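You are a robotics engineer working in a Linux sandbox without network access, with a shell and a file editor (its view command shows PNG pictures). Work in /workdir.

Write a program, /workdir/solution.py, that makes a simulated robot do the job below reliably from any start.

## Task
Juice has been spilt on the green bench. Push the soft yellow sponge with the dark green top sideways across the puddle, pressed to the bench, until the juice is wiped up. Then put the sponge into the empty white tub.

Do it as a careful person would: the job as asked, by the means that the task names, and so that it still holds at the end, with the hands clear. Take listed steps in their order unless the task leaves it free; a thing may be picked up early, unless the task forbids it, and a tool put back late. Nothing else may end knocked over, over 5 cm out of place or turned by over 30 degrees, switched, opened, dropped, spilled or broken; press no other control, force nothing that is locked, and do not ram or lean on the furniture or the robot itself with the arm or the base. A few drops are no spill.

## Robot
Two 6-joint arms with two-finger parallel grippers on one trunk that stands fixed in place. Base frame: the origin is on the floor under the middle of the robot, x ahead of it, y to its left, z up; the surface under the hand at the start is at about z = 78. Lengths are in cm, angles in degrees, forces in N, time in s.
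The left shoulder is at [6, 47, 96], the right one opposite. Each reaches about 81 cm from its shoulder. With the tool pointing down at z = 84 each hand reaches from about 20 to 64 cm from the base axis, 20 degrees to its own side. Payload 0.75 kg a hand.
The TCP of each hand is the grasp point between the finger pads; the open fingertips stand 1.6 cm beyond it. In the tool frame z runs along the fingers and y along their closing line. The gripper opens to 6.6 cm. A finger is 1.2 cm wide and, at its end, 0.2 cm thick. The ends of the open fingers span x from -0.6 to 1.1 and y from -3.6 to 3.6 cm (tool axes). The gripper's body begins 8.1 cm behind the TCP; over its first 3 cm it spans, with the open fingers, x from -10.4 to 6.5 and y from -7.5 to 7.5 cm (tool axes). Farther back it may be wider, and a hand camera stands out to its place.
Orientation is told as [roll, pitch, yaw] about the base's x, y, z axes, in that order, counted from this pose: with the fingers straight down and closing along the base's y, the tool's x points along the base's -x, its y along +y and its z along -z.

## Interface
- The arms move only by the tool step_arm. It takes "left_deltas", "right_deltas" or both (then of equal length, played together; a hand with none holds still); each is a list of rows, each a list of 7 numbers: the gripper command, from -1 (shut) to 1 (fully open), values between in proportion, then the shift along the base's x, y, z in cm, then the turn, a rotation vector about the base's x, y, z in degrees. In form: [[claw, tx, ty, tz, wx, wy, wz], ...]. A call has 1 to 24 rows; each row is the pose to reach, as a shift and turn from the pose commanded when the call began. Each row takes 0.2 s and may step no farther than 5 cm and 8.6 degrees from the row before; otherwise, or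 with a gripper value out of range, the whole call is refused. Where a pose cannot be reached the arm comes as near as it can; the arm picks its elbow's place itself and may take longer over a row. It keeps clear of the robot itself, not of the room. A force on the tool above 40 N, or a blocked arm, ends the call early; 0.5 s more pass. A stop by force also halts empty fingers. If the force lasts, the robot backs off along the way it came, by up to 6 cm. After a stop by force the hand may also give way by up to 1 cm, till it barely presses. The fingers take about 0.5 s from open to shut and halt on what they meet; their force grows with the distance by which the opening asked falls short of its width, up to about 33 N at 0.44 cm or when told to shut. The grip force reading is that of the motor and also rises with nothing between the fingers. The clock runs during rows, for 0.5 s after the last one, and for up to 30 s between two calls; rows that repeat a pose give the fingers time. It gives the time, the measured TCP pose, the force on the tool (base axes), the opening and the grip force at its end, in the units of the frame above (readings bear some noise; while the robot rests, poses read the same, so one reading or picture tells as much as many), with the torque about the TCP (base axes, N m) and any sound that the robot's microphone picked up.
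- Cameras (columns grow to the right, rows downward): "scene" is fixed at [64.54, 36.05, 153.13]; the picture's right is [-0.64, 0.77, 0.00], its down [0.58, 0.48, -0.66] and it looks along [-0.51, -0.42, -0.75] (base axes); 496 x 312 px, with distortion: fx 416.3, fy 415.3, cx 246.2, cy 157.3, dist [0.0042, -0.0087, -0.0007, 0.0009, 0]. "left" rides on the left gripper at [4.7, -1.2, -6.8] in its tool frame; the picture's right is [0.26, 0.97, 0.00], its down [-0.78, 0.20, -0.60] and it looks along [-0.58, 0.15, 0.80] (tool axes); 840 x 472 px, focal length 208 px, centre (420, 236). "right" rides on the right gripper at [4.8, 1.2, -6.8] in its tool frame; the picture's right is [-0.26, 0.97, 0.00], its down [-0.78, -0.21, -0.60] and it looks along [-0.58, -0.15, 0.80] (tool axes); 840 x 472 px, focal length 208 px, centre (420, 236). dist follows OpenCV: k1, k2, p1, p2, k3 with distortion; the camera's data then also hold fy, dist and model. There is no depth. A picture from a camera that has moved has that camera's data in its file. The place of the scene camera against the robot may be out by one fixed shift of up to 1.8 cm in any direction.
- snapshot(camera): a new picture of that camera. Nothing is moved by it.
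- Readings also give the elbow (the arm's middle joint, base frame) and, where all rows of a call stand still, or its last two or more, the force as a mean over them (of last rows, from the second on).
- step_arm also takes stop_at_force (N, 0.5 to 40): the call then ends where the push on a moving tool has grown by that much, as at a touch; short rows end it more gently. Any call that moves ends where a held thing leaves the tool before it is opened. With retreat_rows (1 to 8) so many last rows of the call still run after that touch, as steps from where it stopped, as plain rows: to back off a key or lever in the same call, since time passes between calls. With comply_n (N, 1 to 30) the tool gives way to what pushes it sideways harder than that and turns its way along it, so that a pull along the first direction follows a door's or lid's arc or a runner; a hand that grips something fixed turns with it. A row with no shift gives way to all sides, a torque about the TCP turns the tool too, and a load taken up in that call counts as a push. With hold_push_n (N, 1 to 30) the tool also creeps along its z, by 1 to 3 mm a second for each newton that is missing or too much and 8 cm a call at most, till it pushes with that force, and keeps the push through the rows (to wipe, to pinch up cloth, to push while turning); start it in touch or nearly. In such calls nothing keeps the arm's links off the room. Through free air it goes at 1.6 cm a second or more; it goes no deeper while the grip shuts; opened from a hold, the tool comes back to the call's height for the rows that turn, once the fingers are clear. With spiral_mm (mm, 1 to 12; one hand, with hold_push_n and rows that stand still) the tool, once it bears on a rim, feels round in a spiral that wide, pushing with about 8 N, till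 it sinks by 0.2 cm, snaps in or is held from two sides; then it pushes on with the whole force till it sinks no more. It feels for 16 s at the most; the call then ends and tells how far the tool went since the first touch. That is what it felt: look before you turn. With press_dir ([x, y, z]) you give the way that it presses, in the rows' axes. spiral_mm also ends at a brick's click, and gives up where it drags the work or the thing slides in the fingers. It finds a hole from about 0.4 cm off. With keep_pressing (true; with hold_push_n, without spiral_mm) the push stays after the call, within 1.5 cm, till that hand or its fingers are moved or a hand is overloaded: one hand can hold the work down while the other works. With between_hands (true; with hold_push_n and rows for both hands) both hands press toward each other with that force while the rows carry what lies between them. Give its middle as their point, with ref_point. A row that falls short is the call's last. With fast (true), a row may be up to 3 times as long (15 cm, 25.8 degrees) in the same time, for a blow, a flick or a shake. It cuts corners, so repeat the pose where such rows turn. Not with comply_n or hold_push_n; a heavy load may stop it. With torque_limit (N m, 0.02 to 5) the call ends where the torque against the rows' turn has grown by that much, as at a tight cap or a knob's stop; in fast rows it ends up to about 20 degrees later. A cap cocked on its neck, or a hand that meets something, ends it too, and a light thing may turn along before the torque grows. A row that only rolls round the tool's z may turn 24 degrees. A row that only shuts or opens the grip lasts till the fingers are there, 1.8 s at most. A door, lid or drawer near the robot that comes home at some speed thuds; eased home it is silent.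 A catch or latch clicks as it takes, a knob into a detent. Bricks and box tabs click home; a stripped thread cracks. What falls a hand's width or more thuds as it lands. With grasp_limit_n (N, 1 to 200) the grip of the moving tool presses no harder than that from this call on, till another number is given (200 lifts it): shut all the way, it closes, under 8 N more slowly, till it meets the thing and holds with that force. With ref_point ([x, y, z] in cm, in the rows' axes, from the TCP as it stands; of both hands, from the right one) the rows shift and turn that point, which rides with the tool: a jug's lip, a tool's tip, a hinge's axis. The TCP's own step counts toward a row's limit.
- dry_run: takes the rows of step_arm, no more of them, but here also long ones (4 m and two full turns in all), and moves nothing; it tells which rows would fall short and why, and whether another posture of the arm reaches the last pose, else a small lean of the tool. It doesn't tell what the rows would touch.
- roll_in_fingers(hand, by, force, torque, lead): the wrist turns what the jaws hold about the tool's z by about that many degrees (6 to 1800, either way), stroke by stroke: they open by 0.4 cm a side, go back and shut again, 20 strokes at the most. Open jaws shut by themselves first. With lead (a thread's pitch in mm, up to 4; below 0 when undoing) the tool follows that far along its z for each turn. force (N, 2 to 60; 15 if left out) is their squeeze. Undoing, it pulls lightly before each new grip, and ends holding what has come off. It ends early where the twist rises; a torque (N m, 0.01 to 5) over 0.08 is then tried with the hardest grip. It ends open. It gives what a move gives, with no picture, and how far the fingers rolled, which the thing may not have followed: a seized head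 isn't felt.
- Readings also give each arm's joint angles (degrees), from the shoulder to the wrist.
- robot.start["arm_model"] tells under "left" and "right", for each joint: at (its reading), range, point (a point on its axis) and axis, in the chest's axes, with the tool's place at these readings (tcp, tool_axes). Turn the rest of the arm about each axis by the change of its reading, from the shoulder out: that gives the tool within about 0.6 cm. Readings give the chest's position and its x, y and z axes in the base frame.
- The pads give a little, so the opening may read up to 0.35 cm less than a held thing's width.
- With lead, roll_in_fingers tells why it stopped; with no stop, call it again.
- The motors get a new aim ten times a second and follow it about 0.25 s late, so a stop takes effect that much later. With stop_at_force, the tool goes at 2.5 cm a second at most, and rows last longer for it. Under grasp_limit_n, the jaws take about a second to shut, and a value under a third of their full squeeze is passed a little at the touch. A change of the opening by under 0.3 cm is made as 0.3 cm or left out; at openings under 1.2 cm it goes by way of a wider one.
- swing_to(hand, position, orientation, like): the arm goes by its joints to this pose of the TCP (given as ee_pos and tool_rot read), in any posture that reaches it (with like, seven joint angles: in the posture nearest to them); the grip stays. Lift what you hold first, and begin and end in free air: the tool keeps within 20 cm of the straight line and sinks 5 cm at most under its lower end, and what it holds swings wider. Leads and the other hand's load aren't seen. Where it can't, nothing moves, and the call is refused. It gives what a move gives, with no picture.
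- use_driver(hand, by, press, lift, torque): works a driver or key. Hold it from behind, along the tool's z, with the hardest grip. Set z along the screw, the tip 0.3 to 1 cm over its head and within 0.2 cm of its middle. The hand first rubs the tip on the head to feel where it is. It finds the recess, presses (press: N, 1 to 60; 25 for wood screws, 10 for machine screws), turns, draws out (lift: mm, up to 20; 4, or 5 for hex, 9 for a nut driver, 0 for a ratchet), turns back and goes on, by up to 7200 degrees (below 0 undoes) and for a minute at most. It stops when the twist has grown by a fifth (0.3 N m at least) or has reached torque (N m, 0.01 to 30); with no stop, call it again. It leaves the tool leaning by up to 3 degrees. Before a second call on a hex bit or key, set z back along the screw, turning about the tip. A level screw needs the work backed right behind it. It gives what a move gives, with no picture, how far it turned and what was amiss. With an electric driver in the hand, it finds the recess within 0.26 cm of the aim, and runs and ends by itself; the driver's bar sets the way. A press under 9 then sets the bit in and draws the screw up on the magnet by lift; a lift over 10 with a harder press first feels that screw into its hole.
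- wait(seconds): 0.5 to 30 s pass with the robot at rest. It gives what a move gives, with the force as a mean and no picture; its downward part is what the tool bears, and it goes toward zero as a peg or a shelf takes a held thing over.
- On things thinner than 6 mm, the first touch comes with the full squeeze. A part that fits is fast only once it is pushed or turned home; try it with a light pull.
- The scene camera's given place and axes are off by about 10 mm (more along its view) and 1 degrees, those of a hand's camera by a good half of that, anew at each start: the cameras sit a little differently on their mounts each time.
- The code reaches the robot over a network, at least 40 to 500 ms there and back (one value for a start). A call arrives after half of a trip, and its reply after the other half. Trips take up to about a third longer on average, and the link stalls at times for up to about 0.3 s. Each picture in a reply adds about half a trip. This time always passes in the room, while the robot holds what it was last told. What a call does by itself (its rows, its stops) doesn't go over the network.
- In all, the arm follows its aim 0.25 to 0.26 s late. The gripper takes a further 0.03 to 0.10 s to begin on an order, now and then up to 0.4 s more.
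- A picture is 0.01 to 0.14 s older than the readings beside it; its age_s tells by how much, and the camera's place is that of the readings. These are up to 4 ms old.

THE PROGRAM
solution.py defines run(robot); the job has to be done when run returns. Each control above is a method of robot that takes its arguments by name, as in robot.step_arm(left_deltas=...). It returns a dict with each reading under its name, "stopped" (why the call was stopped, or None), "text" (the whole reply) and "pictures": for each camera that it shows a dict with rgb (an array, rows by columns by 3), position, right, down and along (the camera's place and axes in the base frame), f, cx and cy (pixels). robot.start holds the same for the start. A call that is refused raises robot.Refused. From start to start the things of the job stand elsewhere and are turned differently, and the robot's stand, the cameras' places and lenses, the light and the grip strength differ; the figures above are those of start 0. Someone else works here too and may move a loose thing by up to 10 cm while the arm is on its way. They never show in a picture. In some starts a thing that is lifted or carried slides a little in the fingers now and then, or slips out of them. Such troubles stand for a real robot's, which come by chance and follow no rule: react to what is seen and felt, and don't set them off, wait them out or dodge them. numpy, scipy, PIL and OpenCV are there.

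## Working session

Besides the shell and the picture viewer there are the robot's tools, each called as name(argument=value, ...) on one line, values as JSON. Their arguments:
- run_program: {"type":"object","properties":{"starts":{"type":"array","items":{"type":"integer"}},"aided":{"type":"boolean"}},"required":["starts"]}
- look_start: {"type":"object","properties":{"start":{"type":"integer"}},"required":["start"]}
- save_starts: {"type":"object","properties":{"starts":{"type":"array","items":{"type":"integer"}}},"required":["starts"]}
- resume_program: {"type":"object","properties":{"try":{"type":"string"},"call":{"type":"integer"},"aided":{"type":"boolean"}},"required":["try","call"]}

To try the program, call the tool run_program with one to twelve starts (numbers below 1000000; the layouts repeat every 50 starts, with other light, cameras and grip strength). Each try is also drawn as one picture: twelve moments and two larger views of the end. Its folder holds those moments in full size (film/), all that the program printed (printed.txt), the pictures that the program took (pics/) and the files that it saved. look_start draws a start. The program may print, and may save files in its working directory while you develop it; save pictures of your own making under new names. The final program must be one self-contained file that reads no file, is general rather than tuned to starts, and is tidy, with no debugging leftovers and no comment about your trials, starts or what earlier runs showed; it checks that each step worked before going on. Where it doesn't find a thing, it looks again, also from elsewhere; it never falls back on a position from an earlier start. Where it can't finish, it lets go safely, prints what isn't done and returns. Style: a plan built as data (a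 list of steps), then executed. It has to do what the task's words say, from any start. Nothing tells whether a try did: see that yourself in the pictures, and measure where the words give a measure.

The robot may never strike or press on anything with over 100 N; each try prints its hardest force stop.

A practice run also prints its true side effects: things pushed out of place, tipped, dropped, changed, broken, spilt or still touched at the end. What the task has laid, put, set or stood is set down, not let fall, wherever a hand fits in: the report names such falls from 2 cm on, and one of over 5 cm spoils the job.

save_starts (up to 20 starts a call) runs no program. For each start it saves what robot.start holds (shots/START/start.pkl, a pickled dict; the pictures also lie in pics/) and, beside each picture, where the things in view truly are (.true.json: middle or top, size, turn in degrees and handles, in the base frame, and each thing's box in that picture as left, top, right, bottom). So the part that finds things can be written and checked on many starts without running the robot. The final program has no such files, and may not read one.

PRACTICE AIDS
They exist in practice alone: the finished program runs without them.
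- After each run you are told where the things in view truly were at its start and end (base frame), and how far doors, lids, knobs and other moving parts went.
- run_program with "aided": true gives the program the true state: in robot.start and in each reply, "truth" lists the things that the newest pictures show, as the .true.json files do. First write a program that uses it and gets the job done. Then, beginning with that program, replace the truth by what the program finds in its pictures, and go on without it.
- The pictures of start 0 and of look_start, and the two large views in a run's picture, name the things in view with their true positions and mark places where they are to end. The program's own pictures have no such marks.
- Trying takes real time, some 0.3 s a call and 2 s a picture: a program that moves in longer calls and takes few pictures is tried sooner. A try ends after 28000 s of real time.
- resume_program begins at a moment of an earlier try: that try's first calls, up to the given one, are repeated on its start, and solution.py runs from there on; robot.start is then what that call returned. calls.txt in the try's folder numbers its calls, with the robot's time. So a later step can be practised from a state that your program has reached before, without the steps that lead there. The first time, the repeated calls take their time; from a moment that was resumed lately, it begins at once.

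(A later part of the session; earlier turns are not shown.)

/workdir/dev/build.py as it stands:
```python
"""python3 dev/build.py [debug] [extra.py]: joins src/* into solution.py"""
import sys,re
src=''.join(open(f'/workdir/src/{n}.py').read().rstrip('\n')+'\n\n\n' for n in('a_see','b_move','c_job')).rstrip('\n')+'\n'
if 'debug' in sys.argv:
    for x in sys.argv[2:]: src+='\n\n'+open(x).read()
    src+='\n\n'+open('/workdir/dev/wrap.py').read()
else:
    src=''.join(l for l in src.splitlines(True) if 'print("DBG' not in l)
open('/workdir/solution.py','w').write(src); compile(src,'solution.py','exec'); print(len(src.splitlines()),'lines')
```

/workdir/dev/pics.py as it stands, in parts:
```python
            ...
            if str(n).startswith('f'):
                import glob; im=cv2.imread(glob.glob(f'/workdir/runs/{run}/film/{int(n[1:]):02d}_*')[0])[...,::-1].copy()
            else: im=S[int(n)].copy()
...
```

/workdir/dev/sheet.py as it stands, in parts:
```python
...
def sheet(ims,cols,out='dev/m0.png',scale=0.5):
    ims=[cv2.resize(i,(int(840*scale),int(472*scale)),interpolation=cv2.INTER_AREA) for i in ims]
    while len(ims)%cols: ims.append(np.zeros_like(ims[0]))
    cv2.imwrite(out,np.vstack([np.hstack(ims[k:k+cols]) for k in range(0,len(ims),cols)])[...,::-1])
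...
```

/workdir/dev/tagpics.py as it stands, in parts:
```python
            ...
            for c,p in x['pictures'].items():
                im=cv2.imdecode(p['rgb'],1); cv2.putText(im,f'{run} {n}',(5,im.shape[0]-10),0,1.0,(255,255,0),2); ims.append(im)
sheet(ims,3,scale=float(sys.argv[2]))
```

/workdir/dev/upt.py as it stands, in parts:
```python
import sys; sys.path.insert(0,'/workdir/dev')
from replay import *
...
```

run_program(starts=[20,21,22,23,24,25,26,27,28,29], aided=false)

```text
start 20: the program ran to its end; ended at 137 s after 94 calls; force stops 0; side effects: none; picture: runs/018_start20/film.png
truly, at the start (base frame, cm): sponge middle [34.9, -33.5, 79.6]; spare tub middle [38.6, 23.3, 80.7], turned 15.0 degrees; hinge lug middle [54.2, 14.3, 79.8], turned 56.0 degrees; hinge lug middle [54.2, 16.0, 79.4], turned -39.0 degrees; hinge lug middle [54.8, 20.5, 79.2], turned 116.0 degrees; hinge lug middle [55.8, 15.7, 79.2], turned 178.0 degrees; hinge lug middle [55.7, 17.9, 79.2], turned 125.0 degrees; hinge lug middle [55.8, 21.1, 80.1], turned -62.0 degrees; hinge lug middle [54.7, 22.3, 78.6], turned -112.0 degrees; hinge lug middle [58.1, 17.4, 80.3], turned -43.0 degrees; hinge lug middle [58.4, 16.5, 79.4], turned 1.0 degrees; hinge lug middle [59.0, 13.1, 79.8], turned 178.0 degrees; hinge lug middle [56.8, 20.2, 78.5], turned -178.0 degrees; white paper scrap middle [59.5, 4.5, 78.1], its own corners [[63.5, 3.6, 78.0], [61.4, 8.1, 78.0], [55.5, 5.4, 78.0], [57.6, 0.9, 78.0]], 100% lying open; hinge lug middle [59.7, 14.7, 79.8], turned 20.0 degrees; hinge lug middle [54.2, 25.0, 79.7], turned 165.0 degrees
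truly, at the end (base frame, cm): sponge middle [39.1, 23.9, 80.0]; spare tub middle [38.5, 23.4, 80.7], turned 15.0 degrees; rubber stamp middle [54.0, -25.0, 81.9], turned -90.0 degrees; hinge lug middle [56.0, 29.8, 78.9], turned -92.0 degrees; hinge lug middle [54.2, 25.0, 79.7], turned 165.0 degrees; hinge lug middle [55.6, 26.7, 79.9], turned -76.0 degrees; hinge lug middle [54.7, 22.3, 78.6], turned -112.0 degrees; hinge lug middle [56.0, 24.5, 80.0], turned 118.0 degrees; hinge lug middle [55.8, 21.1, 80.1], turned -62.0 degrees; hinge lug middle [54.8, 20.5, 79.2], turned 116.0 degrees; hinge lug middle [56.4, 25.0, 79.2], turned -140.0 degrees; ink pad middle [54.6, -39.0, 78.9], turned 90.0 degrees; hinge lug middle [56.5, 23.0, 78.6], turned 100.0 degrees; hinge lug middle [58.6, 28.5, 78.5], turned -130.0 degrees; hinge lug middle [59.1, 25.8, 79.8], turned -39.0 degrees; hinge lug middle [56.8, 20.2, 78.5], turned -178.0 degrees
truly, parts that move: ink pad lid turns from 0 (shut) to 180 (open) degrees: 180 at the start, 180 to 180 on the way, 180 at the end
The juice is wiped up and the sponge is in the tub.

start 21: the program ran to its end; ended at 144 s after 97 calls; force stops 0; side effects: none; picture: runs/018_start21/film.png
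truly, at the start (base frame, cm): sponge middle [34.2, -15.4, 79.6]; spare tub middle [41.4, 19.1, 80.7], turned 86.0 degrees; hinge lug middle [59.2, 19.3, 79.8], turned 56.0 degrees; hinge lug middle [59.4, 18.1, 78.6], turned 59.0 degrees; hinge lug middle [59.2, 21.0, 79.4], turned -39.0 degrees; hinge lug middle [59.8, 25.5, 79.2], turned 116.0 degrees; hinge lug middle [60.8, 26.1, 80.1], turned -62.0 degrees; hinge lug middle [59.7, 27.3, 78.6], turned -112.0 degrees; rubber stamp middle [59.0, -20.0, 81.9], turned -90.0 degrees; hinge lug middle [59.2, 30.0, 79.7], turned 165.0 degrees; hinge lug middle [61.0, 29.5, 80.0], turned 118.0 degrees; hinge lug middle [64.0, 18.1, 79.8], turned 178.0 degrees; hinge lug middle [64.7, 19.7, 79.8], turned 20.0 degrees; turquoise parts tub middle [64.7, 25.8, 81.7], turned 82.0 degrees; hinge lug middle [60.6, 31.7, 79.9], turned -76.0 degrees; hinge lug middle [65.6, 17.3, 79.7], turned 99.0 degrees
truly, at the end (base frame, cm): sponge middle [41.0, 18.4, 80.0]; spare tub middle [41.3, 19.2, 80.7], turned 86.0 degrees; hinge lug middle [59.2, 30.0, 79.7], turned 165.0 degrees; hinge lug middle [59.7, 27.3, 78.6], turned -112.0 degrees; hinge lug middle [59.8, 25.5, 79.2], turned 116.0 degrees; hinge lug middle [60.8, 26.1, 80.1], turned -62.0 degrees; hinge lug middle [61.0, 29.5, 80.0], turned 118.0 degrees; hinge lug middle [60.6, 31.7, 79.9], turned -76.0 degrees; hinge lug middle [61.0, 34.8, 78.9], turned -92.0 degrees; hinge lug middle [59.2, 21.0, 79.4], turned -39.0 degrees; ink pad middle [59.6, -34.0, 78.9], turned 90.0 degrees; rubber stamp middle [59.0, -20.0, 81.9], turned -90.0 degrees; hinge lug middle [59.2, 19.3, 79.8], turned 56.0 degrees; hinge lug middle [64.1, 30.8, 79.8], turned -39.0 degrees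; turquoise parts tub middle [64.7, 25.8, 81.7], turned 82.0 degrees; hinge lug middle [63.6, 33.5, 78.5], turned -130.0 degrees
truly, parts that move: ink pad lid turns from 0 (shut) to 180 (open) degrees: 180 at the start, 180 to 180 on the way, 180 at the end
The juice is wiped up and the sponge is in the tub.

start 22: the program ran to its end; ended at 128 s after 101 calls; force stops 0; side effects: none; picture: runs/018_start22/film.png
truly, at the start (base frame, cm): sponge middle [44.9, -19.8, 79.6]; spare tub middle [41.4, 22.0, 80.7], turned -54.0 degrees; hinge lug middle [59.2, 19.4, 79.8], turned 56.0 degrees; hinge lug middle [59.2, 21.0, 79.4], turned -39.0 degrees; hinge lug middle [59.8, 25.5, 79.2], turned 116.0 degrees; hinge lug middle [60.8, 20.7, 79.2], turned 178.0 degrees; hinge lug middle [60.7, 22.9, 79.2], turned 125.0 degrees; hinge lug middle [60.8, 26.1, 80.1], turned -62.0 degrees; hinge lug middle [59.7, 27.3, 78.6], turned -112.0 degrees; hinge lug middle [63.1, 22.5, 80.3], turned -43.0 degrees; hinge lug middle [63.4, 21.6, 79.4], turned 1.0 degrees; hinge lug middle [61.8, 25.2, 78.5], turned -178.0 degrees; hinge lug middle [64.0, 18.2, 79.8], turned 178.0 degrees; hinge lug middle [59.2, 30.0, 79.7], turned 165.0 degrees; hinge lug middle [61.0, 29.5, 80.0], turned 118.0 degrees; hinge lug middle [64.6, 19.8, 79.8], turned 20.0 degrees
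truly, at the end (base frame, cm): sponge middle [41.7, 21.6, 80.0]; spare tub middle [41.4, 22.2, 80.7], turned -54.0 degrees; hinge lug middle [59.2, 30.0, 79.7], turned 165.0 degrees; hinge lug middle [59.7, 27.3, 78.6], turned -112.0 degrees; hinge lug middle [59.8, 25.5, 79.2], turned 116.0 degrees; hinge lug middle [60.8, 26.1, 80.1], turned -62.0 degrees; hinge lug middle [61.0, 29.5, 80.0], turned 118.0 degrees; hinge lug middle [60.6, 31.7, 79.9], turned -76.0 degrees; hinge lug middle [61.0, 34.8, 78.9], turned -92.0 degrees; hinge lug middle [59.2, 21.0, 79.4], turned -39.0 degrees; rubber stamp middle [59.0, -20.0, 81.9], turned -90.0 degrees; ink pad middle [59.6, -34.0, 78.9], turned 90.0 degrees; hinge lug middle [61.5, 28.0, 78.6], turned 100.0 degrees; hinge lug middle [59.2, 19.4, 79.8], turned 56.0 degrees; hinge lug middle [61.4, 30.0, 79.2], turned -140.0 degrees; hinge lug middle [61.8, 25.2, 78.5], turned -178.0 degrees
truly, parts that move: ink pad lid turns from 0 (shut) to 180 (open) degrees: 180 at the start, 180 to 180 on the way, 180 at the end
The juice is wiped up and the sponge is in the tub.

start 23: the program ran to its end; ended at 125 s after 99 calls; force stops 0; side effects: none; picture: runs/018_start23/film.png
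truly, at the start (base frame, cm): sponge middle [33.0, -19.1, 79.6]; spare tub middle [34.3, 19.4, 80.7], turned -71.0 degrees; rubber stamp middle [54.0, -15.0, 81.9], turned -90.0 degrees; ink pad middle [54.6, -29.0, 78.9], turned 90.0 degrees; white paper scrap middle [59.5, 14.5, 78.1], its own corners [[63.5, 13.6, 78.0], [61.4, 18.1, 78.0], [55.5, 15.4, 78.0], [57.6, 10.9, 78.0]], 100% lying open; hinge lug middle [59.0, 23.1, 79.8], turned 178.0 degrees; hinge lug middle [58.4, 26.5, 79.4], turned 1.0 degrees; hinge lug middle [58.1, 27.4, 80.3], turned -43.0 degrees; hinge lug middle [59.7, 24.7, 79.8], turned 20.0 degrees; hinge lug middle [56.8, 30.2, 78.5], turned -178.0 degrees; hinge lug middle [58.9, 27.6, 78.6], turned 169.0 degrees; turquoise parts tub middle [59.7, 30.8, 81.7], turned 82.0 degrees; hinge lug middle [56.0, 34.5, 80.0], turned 118.0 degrees; hinge lug middle [62.2, 23.5, 78.5], turned 28.0 degrees; hinge lug middle [56.5, 33.0, 78.6], turned 100.0 degrees; hinge lug middle [58.8, 29.7, 79.6], turned -165.0 degrees
truly, at the end (base frame, cm): sponge middle [34.5, 18.8, 80.0]; spare tub middle [34.3, 19.4, 80.7], turned -71.0 degrees; ink pad middle [54.6, -29.0, 78.9], turned 90.0 degrees; hinge lug middle [58.1, 27.4, 80.3], turned -43.0 degrees; turquoise parts tub middle [59.7, 30.8, 81.7], turned 82.0 degrees; rubber stamp middle [54.0, -15.0, 81.9], turned -90.0 degrees; hinge lug middle [58.4, 30.8, 79.2], turned -86.0 degrees; hinge lug middle [59.1, 35.8, 79.8], turned -39.0 degrees; hinge lug middle [58.9, 27.6, 78.6], turned 169.0 degrees; hinge lug middle [58.8, 29.7, 79.6], turned -165.0 degrees; hinge lug middle [59.4, 30.1, 79.2], turned -164.0 degrees; hinge lug middle [60.0, 34.4, 79.4], turned -65.0 degrees; hinge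 lug middle [60.1, 36.3, 79.2], turned -72.0 degrees; hinge lug middle [60.7, 37.4, 79.7], turned 171.0 degrees; hinge lug middle [62.2, 32.6, 79.3], turned -129.0 degrees; hinge lug middle [62.1, 31.6, 78.6], turned -129.0 degrees
truly, parts that move: ink pad lid turns from 0 (shut) to 180 (open) degrees: 180 at the start, 180 to 180 on the way, 180 at the end
The juice is wiped up and the sponge is in the tub.

start 24: the program ran to its end; ended at 131 s after 97 calls; force stops 0; side effects: none; picture: runs/018_start24/film.png
truly, at the start (base frame, cm): sponge middle [35.0, -34.5, 79.6]; spare tub middle [34.6, 13.3, 80.7], turned 156.0 degrees; hinge lug middle [54.4, 13.1, 78.6], turned 59.0 degrees; hinge lug middle [54.2, 14.4, 79.8], turned 56.0 degrees; hinge lug middle [54.2, 16.0, 79.4], turned -39.0 degrees; hinge lug middle [55.8, 15.7, 79.2], turned 178.0 degrees; white paper scrap middle [59.5, 4.5, 78.1], its own corners [[63.5, 3.6, 78.0], [61.4, 8.2, 78.0], [55.5, 5.4, 78.0], [57.6, 0.9, 78.0]], 100% lying open; hinge lug middle [59.0, 12.7, 79.5], turned 93.0 degrees; hinge lug middle [57.9, 13.1, 79.2], turned -18.0 degrees; hinge lug middle [55.7, 17.9, 79.2], turned 125.0 degrees; hinge lug middle [54.8, 20.5, 79.2], turned 116.0 degrees; hinge lug middle [59.0, 13.2, 79.8], turned 178.0 degrees; hinge lug middle [58.4, 16.6, 79.4], turned 1.0 degrees; hinge lug middle [60.5, 12.3, 79.7], turned 99.0 degrees; hinge lug middle [58.1, 17.5, 80.3], turned -43.0 degrees; hinge lug middle [55.8, 21.1, 80.1], turned -62.0 degrees
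truly, at the end (base frame, cm): sponge middle [35.5, 13.3, 80.0]; spare tub middle [34.6, 13.5, 80.7], turned 157.0 degrees; rubber stamp middle [54.0, -25.0, 81.9], turned -90.0 degrees; hinge lug middle [54.2, 25.0, 79.7], turned 165.0 degrees; hinge lug middle [56.0, 29.8, 78.9], turned -92.0 degrees; hinge lug middle [55.6, 26.7, 79.9], turned -76.0 degrees; hinge lug middle [54.7, 22.3, 78.6], turned -112.0 degrees; hinge lug middle [56.0, 24.5, 80.0], turned 118.0 degrees; hinge lug middle [55.8, 21.1, 80.1], turned -62.0 degrees; hinge lug middle [54.8, 20.5, 79.2], turned 116.0 degrees; ink pad middle [54.6, -39.0, 78.9], turned 90.0 degrees; hinge lug middle [56.4, 25.0, 79.2], turned -140.0 degrees; hinge lug middle [56.5, 23.0, 78.6], turned 100.0 degrees; hinge lug middle [58.5, 28.6, 78.5], turned -130.0 degrees; hinge lug middle [54.2, 16.0, 79.4], turned -39.0 degrees; hinge lug middle [59.0, 25.8, 79.8], turned -39.0 degrees
truly, parts that move: ink pad lid turns from 0 (shut) to 180 (open) degrees: 180 at the start, 180 to 180 on the way, 180 at the end
The juice is wiped up and the sponge is in the tub.

start 25: the program ran to its end; ended at 134 s after 93 calls; force stops 0; side effects: none; picture: runs/018_start25/film.png
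truly, at the start (base frame, cm): sponge middle [34.9, -26.4, 79.6]; spare tub middle [38.9, 14.2, 80.7], turned 75.0 degrees; hinge lug middle [57.9, 13.1, 79.2], turned -18.0 degrees; hinge lug middle [58.1, 17.5, 80.3], turned -43.0 degrees; hinge lug middle [59.0, 12.7, 79.5], turned 93.0 degrees; hinge lug middle [58.4, 16.6, 79.4], turned 1.0 degrees; hinge lug middle [59.0, 13.2, 79.8], turned 178.0 degrees; hinge lug middle [59.7, 14.8, 79.8], turned 20.0 degrees; turquoise parts tub middle [59.7, 20.8, 81.7], turned 82.0 degrees; hinge lug middle [58.9, 17.6, 78.6], turned 169.0 degrees; hinge lug middle [58.8, 19.7, 79.6], turned -165.0 degrees; hinge lug middle [60.5, 12.3, 79.7], turned 99.0 degrees; hinge lug middle [58.4, 20.8, 79.2], turned -86.0 degrees; hinge lug middle [59.4, 20.1, 79.2], turned -164.0 degrees; white paper scrap middle [59.5, 4.5, 78.1], its own corners [[63.5, 3.6, 78.0], [61.4, 8.2, 78.0], [55.5, 5.4, 78.0], [57.6, 0.9, 78.0]], 100% lying open; rubber stamp middle [54.0, -25.0, 81.9], turned -90.0 degrees
truly, at the end (base frame, cm): sponge middle [38.5, 13.6, 80.0]; spare tub middle [38.9, 14.2, 80.7], turned 75.0 degrees; rubber stamp middle [54.0, -25.0, 81.9], turned -90.0 degrees; ink pad middle [54.6, -39.0, 78.9], turned 90.0 degrees; hinge lug middle [58.5, 28.6, 78.5], turned -130.0 degrees; hinge lug middle [59.0, 25.8, 79.8], turned -39.0 degrees; hinge lug middle [56.8, 20.2, 78.5], turned -178.0 degrees; turquoise parts tub middle [59.7, 20.8, 81.7], turned 82.0 degrees; hinge lug middle [60.0, 24.4, 79.4], turned -65.0 degrees; hinge lug middle [60.1, 26.3, 79.2], turned -72.0 degrees; hinge lug middle [60.5, 29.2, 79.8], turned -125.0 degrees; hinge lug middle [58.4, 20.8, 79.2], turned -86.0 degrees; hinge lug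 middle [60.7, 27.4, 79.7], turned 171.0 degrees; hinge lug middle [59.4, 20.1, 79.2], turned -164.0 degrees; hinge lug middle [62.4, 24.9, 79.8], turned -13.0 degrees; hinge lug middle [62.2, 22.6, 79.3], turned -129.0 degrees
truly, parts that move: ink pad lid turns from 0 (shut) to 180 (open) degrees: 180 at the start, 180 to 180 on the way, 180 at the end
The juice is wiped up and the sponge is in the tub.

start 26: the program ran to its end; ended at 140 s after 98 calls; force stops 0; side effects: none; picture: runs/018_start26/film.png
truly, at the start (base frame, cm): sponge middle [32.7, -8.3, 79.6]; spare tub middle [34.9, 33.1, 80.7], turned 150.0 degrees; rubber stamp middle [54.0, -15.0, 81.9], turned -90.0 degrees; hinge lug middle [54.2, 26.0, 79.4], turned -39.0 degrees; hinge lug middle [54.8, 30.5, 79.2], turned 116.0 degrees; hinge lug middle [55.8, 31.1, 80.1], turned -62.0 degrees; hinge lug middle [55.7, 27.9, 79.2], turned 125.0 degrees; hinge lug middle [54.7, 32.3, 78.6], turned -112.0 degrees; hinge lug middle [57.9, 23.1, 79.2], turned -18.0 degrees; hinge lug middle [58.1, 27.4, 80.3], turned -43.0 degrees; hinge lug middle [54.2, 35.0, 79.7], turned 165.0 degrees; hinge lug middle [59.0, 22.7, 79.5], turned 93.0 degrees; hinge lug middle [58.4, 26.5, 79.4], turned 1.0 degrees; hinge lug middle [56.0, 34.5, 80.0], turned 118.0 degrees; hinge lug middle [56.8, 30.2, 78.5], turned -178.0 degrees; hinge lug middle [59.0, 23.1, 79.8], turned 178.0 degrees
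truly, at the end (base frame, cm): sponge middle [35.7, 32.8, 80.0]; spare tub middle [34.9, 33.2, 80.7], turned 150.0 degrees; hinge lug middle [54.8, 30.5, 79.2], turned 116.0 degrees; hinge lug middle [55.8, 31.1, 80.1], turned -62.0 degrees; hinge lug middle [54.7, 32.3, 78.6], turned -112.0 degrees; hinge lug middle [54.2, 26.0, 79.4], turned -39.0 degrees; hinge lug middle [54.2, 35.0, 79.7], turned 165.0 degrees; hinge lug middle [56.0, 34.5, 80.0], turned 118.0 degrees; ink pad middle [54.6, -29.0, 78.9], turned 90.0 degrees; hinge lug middle [55.7, 27.9, 79.2], turned 125.0 degrees; hinge lug middle [55.6, 36.7, 79.9], turned -76.0 degrees; hinge lug middle [56.5, 33.0, 78.6], turned 100.0 degrees; hinge lug middle [56.8, 30.2, 78.5], turned -178.0 degrees; hinge lug middle [56.0, 39.8, 78.9], turned -92.0 degrees; hinge lug middle [58.1, 27.4, 80.3], turned -43.0 degrees; hinge lug middle [56.4, 35.0, 79.2], turned -140.0 degrees
truly, parts that move: ink pad lid turns from 0 (shut) to 180 (open) degrees: 180 at the start, 180 to 180 on the way, 180 at the end
The juice is wiped up and the sponge is in the tub.

start 27: the program ran to its end; ended at 255 s after 176 calls; force stops 0; side effects: none; picture: runs/018_start27/film.png
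truly, at the start (base frame, cm): sponge middle [34.8, -29.4, 79.6]; spare tub middle [39.2, 14.4, 80.7], turned -63.0 degrees; hinge lug middle [59.2, 14.3, 79.8], turned 56.0 degrees; hinge lug middle [59.4, 13.1, 78.6], turned 59.0 degrees; hinge lug middle [59.2, 16.0, 79.4], turned -39.0 degrees; hinge lug middle [59.8, 20.5, 79.2], turned 116.0 degrees; hinge lug middle [60.7, 17.9, 79.2], turned 125.0 degrees; hinge lug middle [60.8, 15.7, 79.2], turned 178.0 degrees; hinge lug middle [60.8, 21.1, 80.1], turned -62.0 degrees; hinge lug middle [59.7, 22.3, 78.6], turned -112.0 degrees; hinge lug middle [62.9, 13.1, 79.2], turned -18.0 degrees; hinge lug middle [63.1, 17.4, 80.3], turned -43.0 degrees; hinge lug middle [64.0, 12.7, 79.5], turned 93.0 degrees; hinge lug middle [63.4, 16.5, 79.4], turned 1.0 degrees; hinge lug middle [59.2, 25.0, 79.7], turned 165.0 degrees; hinge lug middle [61.8, 20.2, 78.5], turned -178.0 degrees
truly, at the end (base frame, cm): sponge middle [39.5, 17.4, 80.0]; spare tub middle [39.2, 18.2, 80.7], turned -67.0 degrees; rubber stamp middle [59.0, -25.0, 81.9], turned -90.0 degrees; hinge lug middle [59.2, 25.0, 79.7], turned 165.0 degrees; hinge lug middle [61.0, 29.8, 78.9], turned -92.0 degrees; hinge lug middle [60.6, 26.7, 79.9], turned -76.0 degrees; hinge lug middle [59.7, 22.3, 78.6], turned -112.0 degrees; hinge lug middle [61.0, 24.5, 80.0], turned 118.0 degrees; hinge lug middle [60.8, 21.1, 80.1], turned -62.0 degrees; hinge lug middle [59.8, 20.5, 79.2], turned 116.0 degrees; ink pad middle [59.6, -39.0, 78.9], turned 90.0 degrees; hinge lug middle [61.4, 25.0, 79.2], turned -140.0 degrees; hinge lug middle [61.5, 23.0, 78.6], turned 100.0 degrees; hinge lug middle [63.6, 28.5, 78.5], turned -130.0 degrees; hinge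 lug middle [59.2, 16.0, 79.4], turned -39.0 degrees; hinge lug middle [64.1, 25.8, 79.8], turned -39.0 degrees
truly, parts that move: ink pad lid turns from 0 (shut) to 180 (open) degrees: 180 at the start, 180 to 180 on the way, 180 at the end
Could not take the sponge up: the fingers did not get round the sponge.
Could not take the sponge up: the fingers did not get round the sponge.
The juice is wiped up and the sponge is in the tub.

start 28: the program ran to its end; ended at 122 s after 96 calls; force stops 0; side effects: none; picture: runs/018_start28/film.png
truly, at the start (base frame, cm): sponge middle [34.1, -17.5, 79.6]; spare tub middle [31.9, 18.7, 80.7], turned -19.0 degrees; hinge lug middle [54.2, 19.3, 79.8], turned 56.0 degrees; hinge lug middle [54.2, 21.0, 79.4], turned -39.0 degrees; hinge lug middle [54.8, 25.5, 79.2], turned 116.0 degrees; hinge lug middle [55.8, 26.1, 80.1], turned -62.0 degrees; hinge lug middle [55.7, 22.9, 79.2], turned 125.0 degrees; hinge lug middle [54.7, 27.3, 78.6], turned -112.0 degrees; hinge lug middle [55.8, 20.7, 79.2], turned 178.0 degrees; hinge lug middle [54.2, 30.0, 79.7], turned 165.0 degrees; hinge lug middle [58.1, 22.4, 80.3], turned -43.0 degrees; hinge lug middle [56.0, 29.5, 80.0], turned 118.0 degrees; hinge lug middle [57.9, 18.1, 79.2], turned -18.0 degrees; hinge lug middle [56.8, 25.2, 78.5], turned -178.0 degrees; hinge lug middle [58.4, 21.5, 79.4], turned 1.0 degrees; rubber stamp middle [54.0, -20.0, 81.9], turned -90.0 degrees
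truly, at the end (base frame, cm): sponge middle [32.3, 18.6, 80.0]; spare tub middle [31.9, 18.7, 80.7], turned -19.0 degrees; hinge lug middle [54.2, 30.0, 79.7], turned 165.0 degrees; hinge lug middle [54.7, 27.3, 78.6], turned -112.0 degrees; hinge lug middle [54.8, 25.5, 79.2], turned 116.0 degrees; hinge lug middle [55.8, 26.1, 80.1], turned -62.0 degrees; hinge lug middle [56.0, 29.5, 80.0], turned 118.0 degrees; hinge lug middle [56.0, 34.8, 78.9], turned -92.0 degrees; hinge lug middle [55.6, 31.7, 79.9], turned -76.0 degrees; hinge lug middle [54.2, 21.0, 79.4], turned -39.0 degrees; hinge lug middle [54.2, 19.3, 79.8], turned 56.0 degrees; rubber stamp middle [54.0, -20.0, 81.9], turned -90.0 degrees; ink pad middle [54.6, -34.0, 78.9], turned 90.0 degrees; hinge lug middle [56.5, 28.0, 78.6], turned 100.0 degrees; hinge lug middle [56.4, 30.0, 79.2], turned -140.0 degrees; hinge lug middle [55.7, 22.9, 79.2], turned 125.0 degrees
truly, parts that move: ink pad lid turns from 0 (shut) to 180 (open) degrees: 180 at the start, 180 to 180 on the way, 180 at the end
The juice is wiped up and the sponge is in the tub.

start 29: the program ran to its end; ended at 118 s after 95 calls; force stops 0; side effects: none; picture: runs/018_start29/film.png
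truly, at the start (base frame, cm): sponge middle [37.4, -17.9, 79.6]; spare tub middle [37.1, 20.0, 80.7], turned 105.0 degrees; hinge lug middle [54.2, 19.4, 79.8], turned 56.0 degrees; hinge lug middle [54.2, 21.0, 79.4], turned -39.0 degrees; hinge lug middle [54.8, 25.5, 79.2], turned 116.0 degrees; hinge lug middle [55.8, 20.7, 79.2], turned 178.0 degrees; hinge lug middle [55.7, 22.9, 79.2], turned 125.0 degrees; hinge lug middle [55.8, 26.1, 80.1], turned -62.0 degrees; hinge lug middle [58.1, 22.5, 80.3], turned -43.0 degrees; hinge lug middle [54.7, 27.3, 78.6], turned -112.0 degrees; hinge lug middle [58.4, 21.6, 79.4], turned 1.0 degrees; hinge lug middle [59.0, 18.2, 79.8], turned 178.0 degrees; hinge lug middle [59.6, 19.8, 79.8], turned 20.0 degrees; white paper scrap middle [59.5, 9.5, 78.1], its own corners [[63.5, 8.6, 78.0], [61.4, 13.2, 78.0], [55.5, 10.4, 78.0], [57.6, 5.9, 78.0]], 100% lying open; hinge lug middle [56.8, 25.2, 78.5], turned -178.0 degrees; hinge lug middle [60.5, 17.3, 79.7], turned 99.0 degrees
truly, at the end (base frame, cm): sponge middle [37.1, 19.5, 80.0]; spare tub middle [37.1, 20.0, 80.7], turned 105.0 degrees; hinge lug middle [54.2, 30.0, 79.7], turned 165.0 degrees; hinge lug middle [54.7, 27.3, 78.6], turned -112.0 degrees; hinge lug middle [54.8, 25.5, 79.2], turned 116.0 degrees; hinge lug middle [55.8, 26.1, 80.1], turned -62.0 degrees; hinge lug middle [56.0, 29.5, 80.0], turned 118.0 degrees; hinge lug middle [55.6, 31.7, 79.9], turned -76.0 degrees; hinge lug middle [56.0, 34.8, 78.9], turned -92.0 degrees; hinge lug middle [54.2, 21.0, 79.4], turned -39.0 degrees; ink pad middle [54.6, -34.0, 78.9], turned 90.0 degrees; rubber stamp middle [54.0, -20.0, 81.9], turned -90.0 degrees; hinge lug middle [54.2, 19.4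, 79.8], turned 56.0 degrees; hinge lug middle [56.5, 28.0, 78.6], turned 100.0 degrees; hinge lug middle [56.4, 30.0, 79.2], turned -140.0 degrees; hinge lug middle [56.8, 25.2, 78.5], turned -178.0 degrees
truly, parts that move: ink pad lid turns from 0 (shut) to 180 (open) degrees: 180 at the start, 180 to 180 on the way, 180 at the end
The juice is wiped up and the sponge is in the tub.
```

```bash
cd /workdir; ls runs/018_start27 runs/018_start27/film; ls runs/018_start27/pics | grep png | tr '\n' ' '; echo; cut -c1-200 runs/018_start27/calls.txt | sed -n '30,135p'
```

```text
runs/018_start27:
calls.txt
film
film.png
pics
printed.txt
solution.py

runs/018_start27/film:
00_0s.png
01_17s.png
02_33s.png
03_49s.png
04_71s.png
05_91s.png
06_116s.png
07_138s.png
08_164s.png
09_193s.png
10_229s.png
11_255s.png
000_left.png 000_right.png 000_scene.png 001_right.png 003_right.png 006_left.png 008_left.png 012_right.png 015_right.png 016_right.png 018_right.png 021_right.png 023_right.png 026_right.png 034_right.png 040_left.png 043_right.png 046_left.png 049_left.png 053_left.png 059_left.png 070_right.png 074_right.png 075_left.png 079_left.png 080_left.png 083_left.png 085_left.png 087_left.png 097_left.png 106_left.png 108_left.png 109_right.png 113_left.png 114_left.png 116_left.png 118_left.png 122_left.png 124_left.png 133_left.png 141_left.png 152_left.png 162_left.png 164_left.png 165_right.png 168_left.png 171_left.png 172_left.png 174_left.png 176_left.png 185_left.png 194_left.png 203_left.png 206_left.png 207_left.png 
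30 42.8 s step_arm
31 44.0 s step_arm
32 44.3 s snapshot
33 49.1 s step_arm
34 49.4 s snapshot
35 51.2 s step_arm
36 53.3 s step_arm
37 53.6 s snapshot
38 58.6 s step_arm
39 58.9 s snapshot
40 64.1 s step_arm
41 65.1 s step_arm
42 65.4 s snapshot
43 70.6 s step_arm
44 72.2 s step_arm
45 73.4 s step_arm
46 74.6 s step_arm
47 75.0 s snapshot
48 78.4 s step_arm
49 79.4 s step_arm
50 81.1 s step_arm
51 82.5 s step_arm
52 83.7 s step_arm
53 85.1 s step_arm
54 86.5 s step_arm
55 88.2 s step_arm
56 88.5 s snapshot
57 91.0 s step_arm
58 93.8 s step_arm
59 94.1 s snapshot
60 94.7 s snapshot
61 97.6 s step_arm
62 99.8 s step_arm
63 100.2 s snapshot
64 101.0 s snapshot
65 103.0 s step_arm
66 103.3 s snapshot
67 106.2 s step_arm
68 106.5 s snapshot
69 107.9 s step_arm
70 108.2 s snapshot
71 110.0 s step_arm
72 111.1 s step_arm
73 112.9 s step_arm
74 114.7 s step_arm
75 116.1 s step_arm
76 117.5 s step_arm
77 119.8 s step_arm
78 120.1 s snapshot
79 123.0 s step_arm
80 124.4 s step_arm
81 125.6 s step_arm
82 126.9 s step_arm
83 128.3 s step_arm
84 129.9 s step_arm
85 130.2 s snapshot
86 132.2 s step_arm
87 132.5 s snapshot
88 133.3 s snapshot
89 134.7 s step_arm
90 137.5 s step_arm
91 137.9 s snapshot
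92 138.6 s snapshot
93 140.6 s step_arm
94 141.0 s snapshot
95 142.5 s step_arm
96 142.9 s snapshot
97 145.4 s step_arm
98 146.7 s step_arm
99 147.1 s snapshot
100 148.4 s step_arm
101 148.8 s snapshot
102 150.5 s step_arm
103 151.6 s step_arm
104 153.2 s step_arm
105 155.0 s step_arm
106 156.4 s step_arm
107 158.0 s step_arm
108 160.3 s step_arm
109 160.7 s snapshot
110 163.8 s step_arm
111 165.2 s step_arm
112 166.5 s step_arm
113 167.7 s step_arm
114 169.1 s step_arm
115 170.8 s step_arm
116 171.1 s snapshot
117 172.6 s step_arm
118 174.0 s step_arm
119 175.4 s step_arm
120 177.0 s step_arm
121 178.2 s step_arm
122 179.7 s step_arm
123 181.1 s step_arm
124 182.7 s step_arm
125 183.0 s snapshot
126 184.4 s step_arm
127 186.1 s step_arm
128 187.5 s step_arm
129 189.2 s step_arm
130 190.5 s step_arm
131 191.9 s step_arm
132 193.3 s step_arm
133 194.9 s step_arm
134 195.2 s snapshot
135 197.5 s step_arm
```

View /workdir/runs/018_start27/film.png

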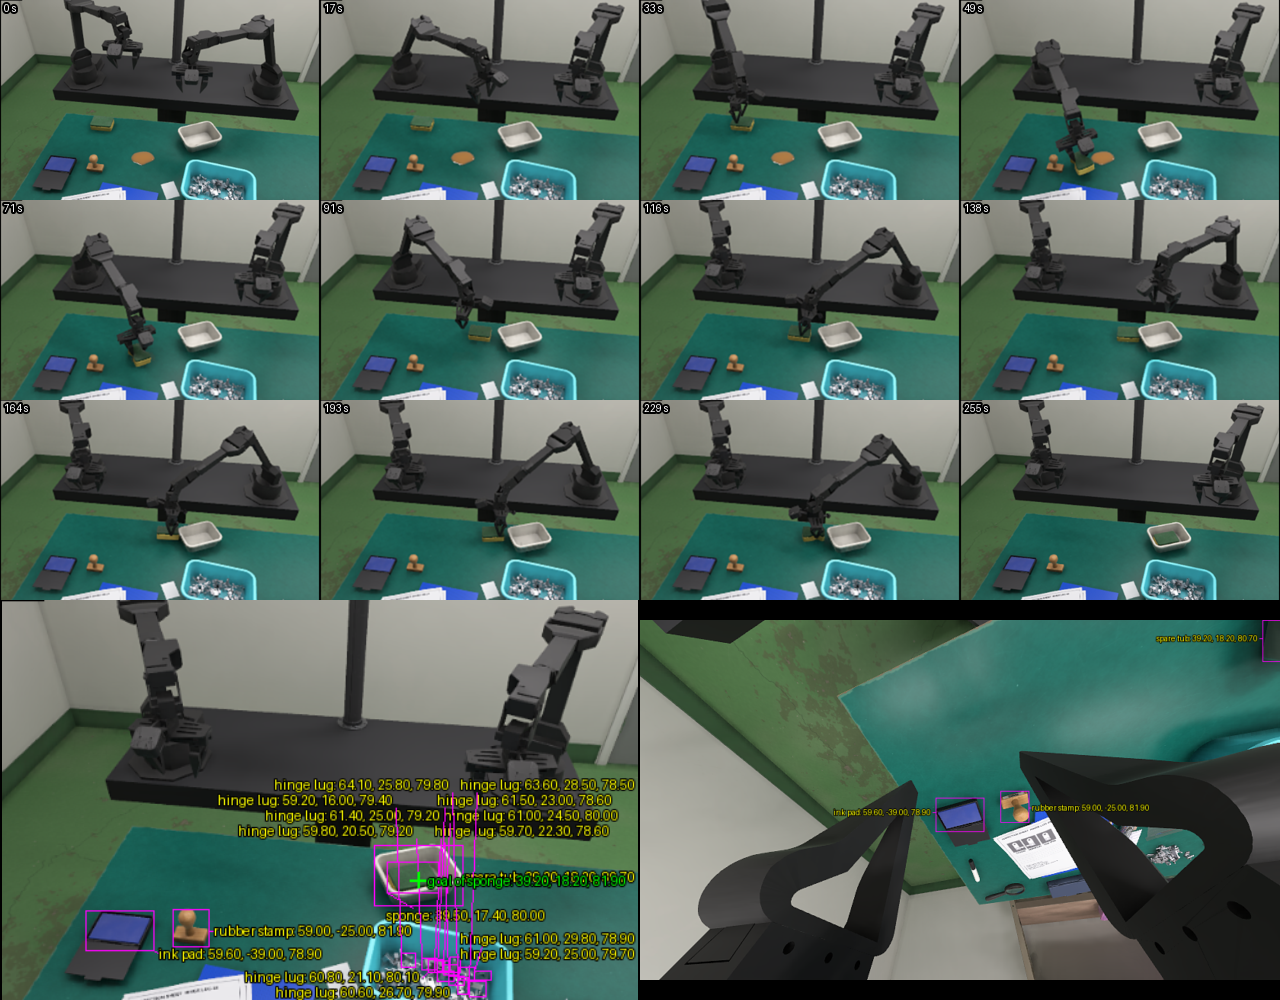

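```bash
cd /workdir; cat dev/sheet.py; cat > dev/rp.py <<'E'
# rp.py cols scale run name name...
import sys,cv2,glob; sys.path.insert(0,'/workdir/dev')
from sheet import sheet
ims=[]
for a in sys.argv[3:]:
    run,ns=a.split(':')
    for n in ns.split(','):
        f=glob.glob(f'/workdir/runs/{run}/film/{int(n[1:]):02d}_*' if n[0]=='f' else f'/workdir/runs/{run}/pics/{int(n):03d}_*.png')[0]
        im=cv2.imread(f)[...,::-1].copy(); cv2.putText(im,f'{run} {n}',(5,im.shape[0]-10),0,0.9,(255,255,0),2); ims.append(im)
sheet(ims,int(sys.argv[1]),scale=float(sys.argv[2]))
E
python3 dev/rp.py 3 0.72 018_start27:83,87,97,106,113,124,133,141,152,162,176,185
```

```text
import pickle,cv2,numpy as np,sys
def pics(path):
    L=pickle.load(open(path,'rb')); out=[]
    for t,rows,kw,x in L[1:]:
        if rows is None:
            for c,p in x['pictures'].items(): out.append((t,c,p,x))
    return out
def sheet(ims,cols,out='dev/m0.png',scale=0.5):
    ims=[cv2.resize(i,(int(840*scale),int(472*scale)),interpolation=cv2.INTER_AREA) for i in ims]
    while len(ims)%cols: ims.append(np.zeros_like(ims[0]))
    cv2.imwrite(out,np.vstack([np.hstack(ims[k:k+cols]) for k in range(0,len(ims),cols)])[...,::-1])
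if __name__=='__main__':
    ims=[]
    for s in (2,9,12,18):
        for t,c,p,x in pics(f'runs/004_start{s}/log.pkl'):
            if t in('hi2',): continue
            im=p['rgb'].copy(); cv2.putText(im,f'{s} {t}',(5,460),0,1.2,(255,255,0),2); ims.append(im)
    sheet(ims,4,scale=.45)
```

View /workdir/dev/m0.png

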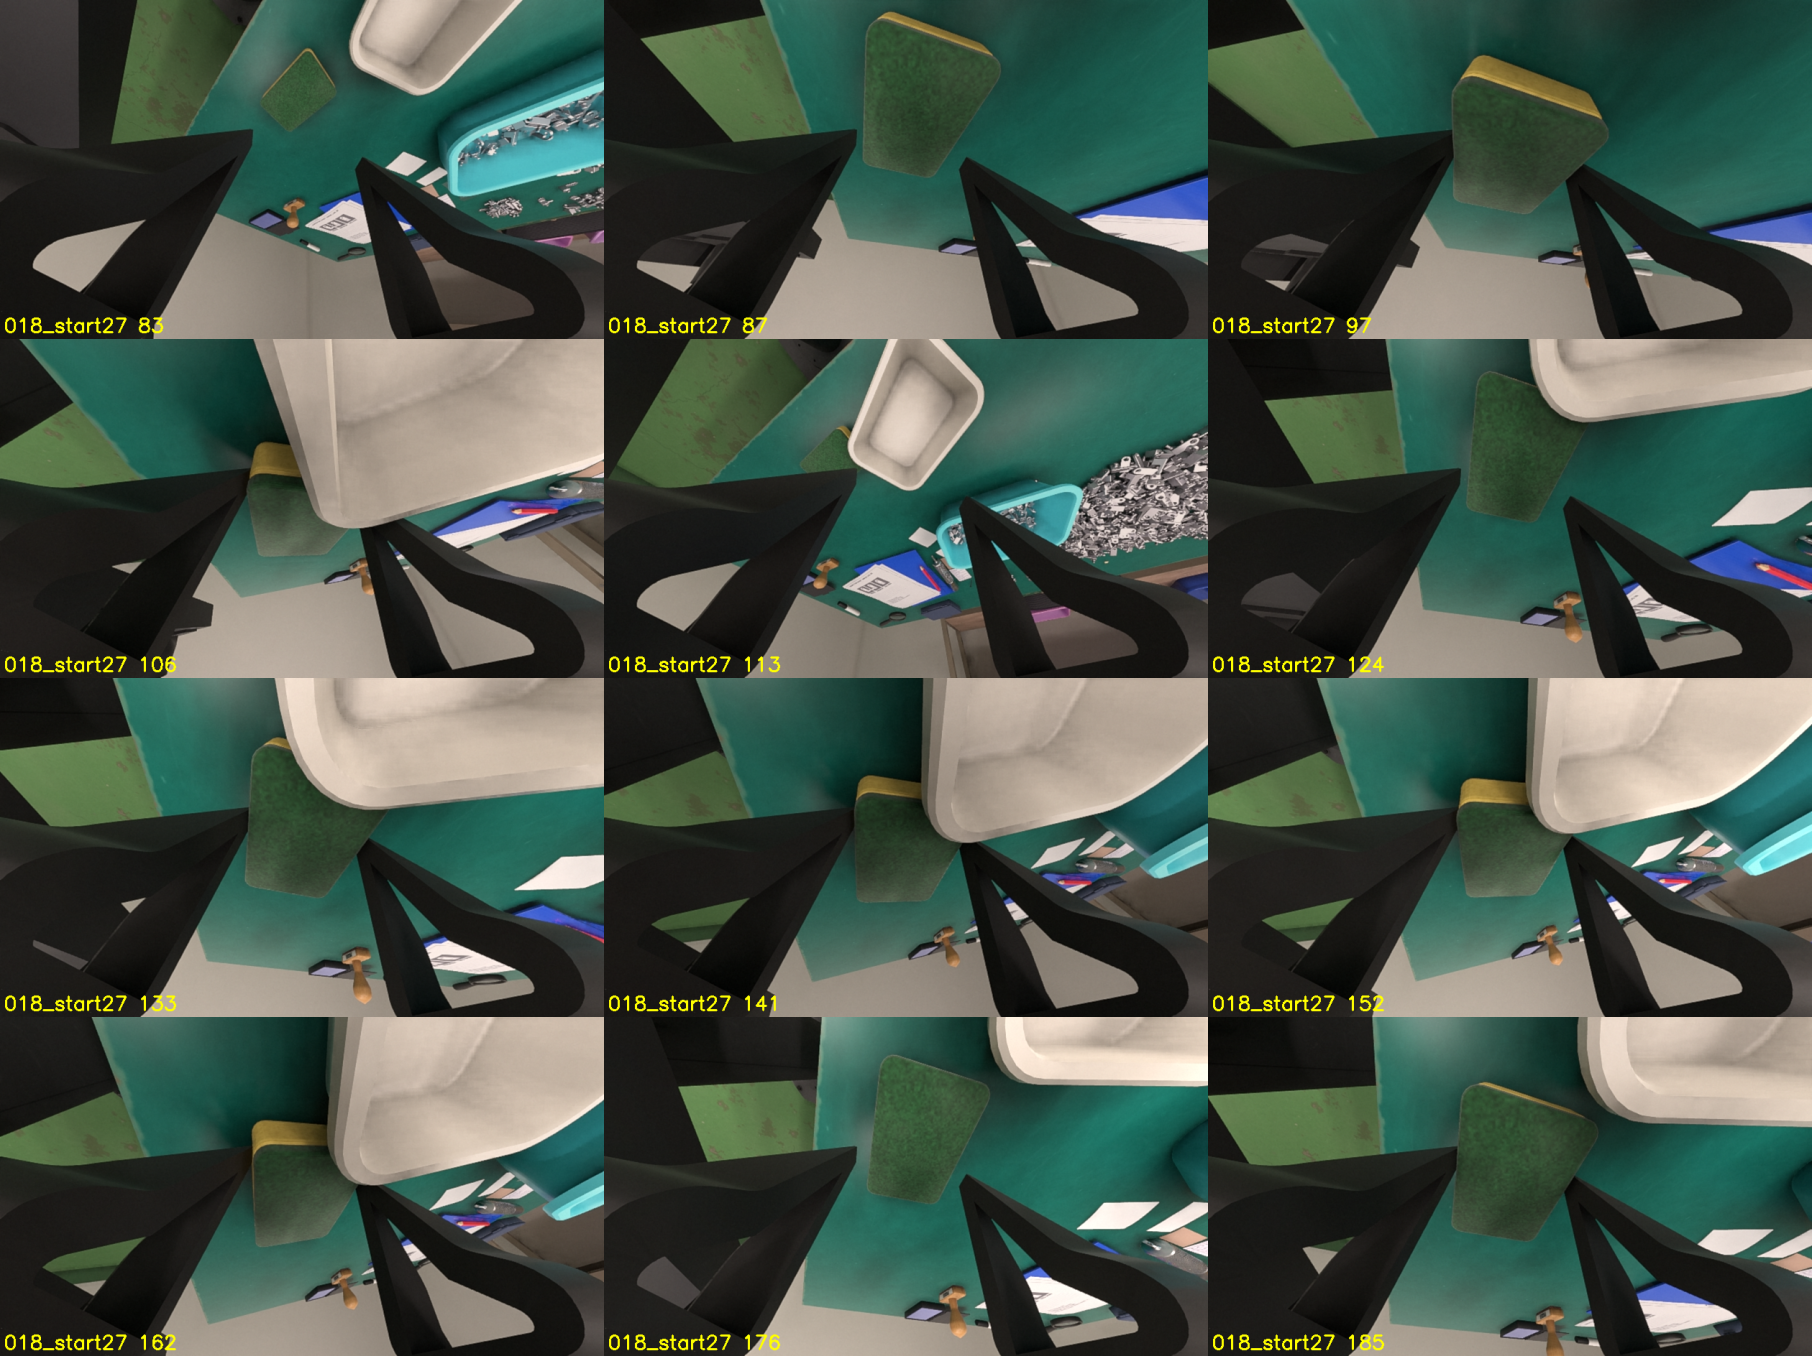

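```bash
cd /workdir; python3 dev/build.py debug; cat runs/018_start27/pics/097_left.json
```

```text
1105 lines
{"position": [37.29, 4.63, 86.63], "right": [0.9722, 0.2262, -0.0606], "down": [0.1819, -0.5666, 0.8036], "along": [0.1474, -0.7923, -0.592], "f": 208.3, "cx": 420.0, "cy": 236.0, "age_s": 0.037}
```

View /workdir/runs/018_start27/pics/097_left.png

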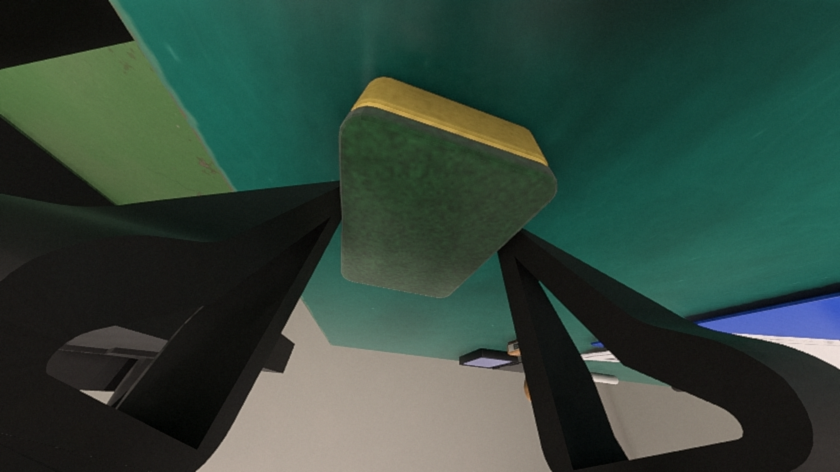

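run_program(starts=[27,77], aided=true)

```text
start 27: the program ran to its end; ended at 276 s after 190 calls; force stops 0; side effects: none; picture: runs/019_start27/film.png
truly, at the start (base frame, cm): sponge middle [34.8, -29.4, 79.6]; spare tub middle [39.2, 14.4, 80.7], turned -63.0 degrees; hinge lug middle [59.2, 14.3, 79.8], turned 56.0 degrees; hinge lug middle [59.4, 13.1, 78.6], turned 59.0 degrees; hinge lug middle [59.2, 16.0, 79.4], turned -39.0 degrees; hinge lug middle [59.8, 20.5, 79.2], turned 116.0 degrees; hinge lug middle [60.7, 17.9, 79.2], turned 125.0 degrees; hinge lug middle [60.8, 15.7, 79.2], turned 178.0 degrees; hinge lug middle [60.8, 21.1, 80.1], turned -62.0 degrees; hinge lug middle [59.7, 22.3, 78.6], turned -112.0 degrees; hinge lug middle [62.9, 13.1, 79.2], turned -18.0 degrees; hinge lug middle [63.1, 17.4, 80.3], turned -43.0 degrees; hinge lug middle [64.0, 12.7, 79.5], turned 93.0 degrees; hinge lug middle [63.4, 16.5, 79.4], turned 1.0 degrees; hinge lug middle [59.2, 25.0, 79.7], turned 165.0 degrees; hinge lug middle [61.8, 20.2, 78.5], turned -178.0 degrees
truly, at the end (base frame, cm): sponge middle [39.5, 17.1, 80.0]; spare tub middle [39.2, 18.0, 80.7], turned -66.0 degrees; rubber stamp middle [59.0, -25.0, 81.9], turned -90.0 degrees; hinge lug middle [61.0, 29.8, 78.9], turned -92.0 degrees; hinge lug middle [59.2, 25.0, 79.7], turned 165.0 degrees; hinge lug middle [60.6, 26.7, 79.9], turned -76.0 degrees; hinge lug middle [59.7, 22.3, 78.6], turned -112.0 degrees; hinge lug middle [61.0, 24.5, 80.0], turned 118.0 degrees; hinge lug middle [60.8, 21.1, 80.1], turned -62.0 degrees; hinge lug middle [59.8, 20.5, 79.2], turned 116.0 degrees; ink pad middle [59.6, -39.0, 78.9], turned 90.0 degrees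; hinge lug middle [61.4, 25.0, 79.2], turned -140.0 degrees; hinge lug middle [61.5, 23.0, 78.6], turned 100.0 degrees; hinge lug middle [63.6, 28.5, 78.5], turned -130.0 degrees; hinge lug middle [59.2, 16.0, 79.4], turned -39.0 degrees; hinge lug middle [64.1, 25.8, 79.8], turned -39.0 degrees
truly, parts that move: ink pad lid turns from 0 (shut) to 180 (open) degrees: 180 at the start, 180 to 180 on the way, 180 at the end
Could not take the sponge up: the fingers did not get round the sponge.
Could not take the sponge up: the fingers did not get round the sponge.
The juice is wiped up and the sponge is in the tub.

start 77: the program ran to its end; ended at 142 s after 106 calls; force stops 0; side effects: none; picture: runs/019_start77/film.png
truly, at the start (base frame, cm): sponge middle [34.8, -29.4, 79.6]; spare tub middle [39.2, 14.4, 80.7], turned -63.0 degrees; hinge lug middle [59.2, 14.3, 79.8], turned 56.0 degrees; hinge lug middle [59.2, 16.0, 79.4], turned -39.0 degrees; hinge lug middle [59.8, 20.5, 79.2], turned 116.0 degrees; hinge lug middle [60.8, 21.1, 80.1], turned -62.0 degrees; hinge lug middle [60.7, 17.9, 79.2], turned 125.0 degrees; hinge lug middle [60.8, 15.7, 79.2], turned 178.0 degrees; hinge lug middle [59.2, 25.0, 79.7], turned 165.0 degrees; hinge lug middle [63.1, 17.4, 80.3], turned -43.0 degrees; hinge lug middle [61.0, 24.5, 80.0], turned 118.0 degrees; hinge lug middle [63.4, 16.5, 79.4], turned 1.0 degrees; hinge lug middle [61.8, 20.2, 78.5], turned -178.0 degrees; hinge lug middle [61.5, 23.0, 78.6], turned 100.0 degrees; hinge lug middle [64.0, 13.1, 79.8], turned 178.0 degrees; hinge lug middle [64.7, 14.7, 79.8], turned 20.0 degrees
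truly, at the end (base frame, cm): sponge middle [39.7, 13.3, 80.0]; spare tub middle [39.2, 14.5, 80.7], turned -63.0 degrees; rubber stamp middle [59.0, -25.0, 81.9], turned -90.0 degrees; hinge lug middle [59.2, 25.0, 79.7], turned 165.0 degrees; hinge lug middle [61.0, 29.8, 78.9], turned -92.0 degrees; hinge lug middle [60.6, 26.7, 79.9], turned -76.0 degrees; hinge lug middle [61.0, 24.5, 80.0], turned 118.0 degrees; hinge lug middle [60.8, 21.1, 80.1], turned -62.0 degrees; hinge lug middle [59.8, 20.5, 79.2], turned 116.0 degrees; ink pad middle [59.6, -39.0, 78.9], turned 90.0 degrees; hinge lug middle [61.4, 25.0, 79.2], turned -140.0 degrees; hinge lug middle [61.5, 23.0, 78.6], turned 100.0 degrees; hinge lug middle [63.6, 28.5, 78.5], turned -130.0 degrees; hinge lug middle [59.2, 16.0, 79.4], turned -39.0 degrees; hinge lug middle [64.1, 25.8, 79.8], turned -39.0 degrees; hinge lug middle [61.8, 20.2, 78.5], turned -178.0 degrees
truly, parts that move: ink pad lid turns from 0 (shut) to 180 (open) degrees: 180 at the start, 180 to 180 on the way, 180 at the end
The juice is wiped up and the sponge is in the tub.
```

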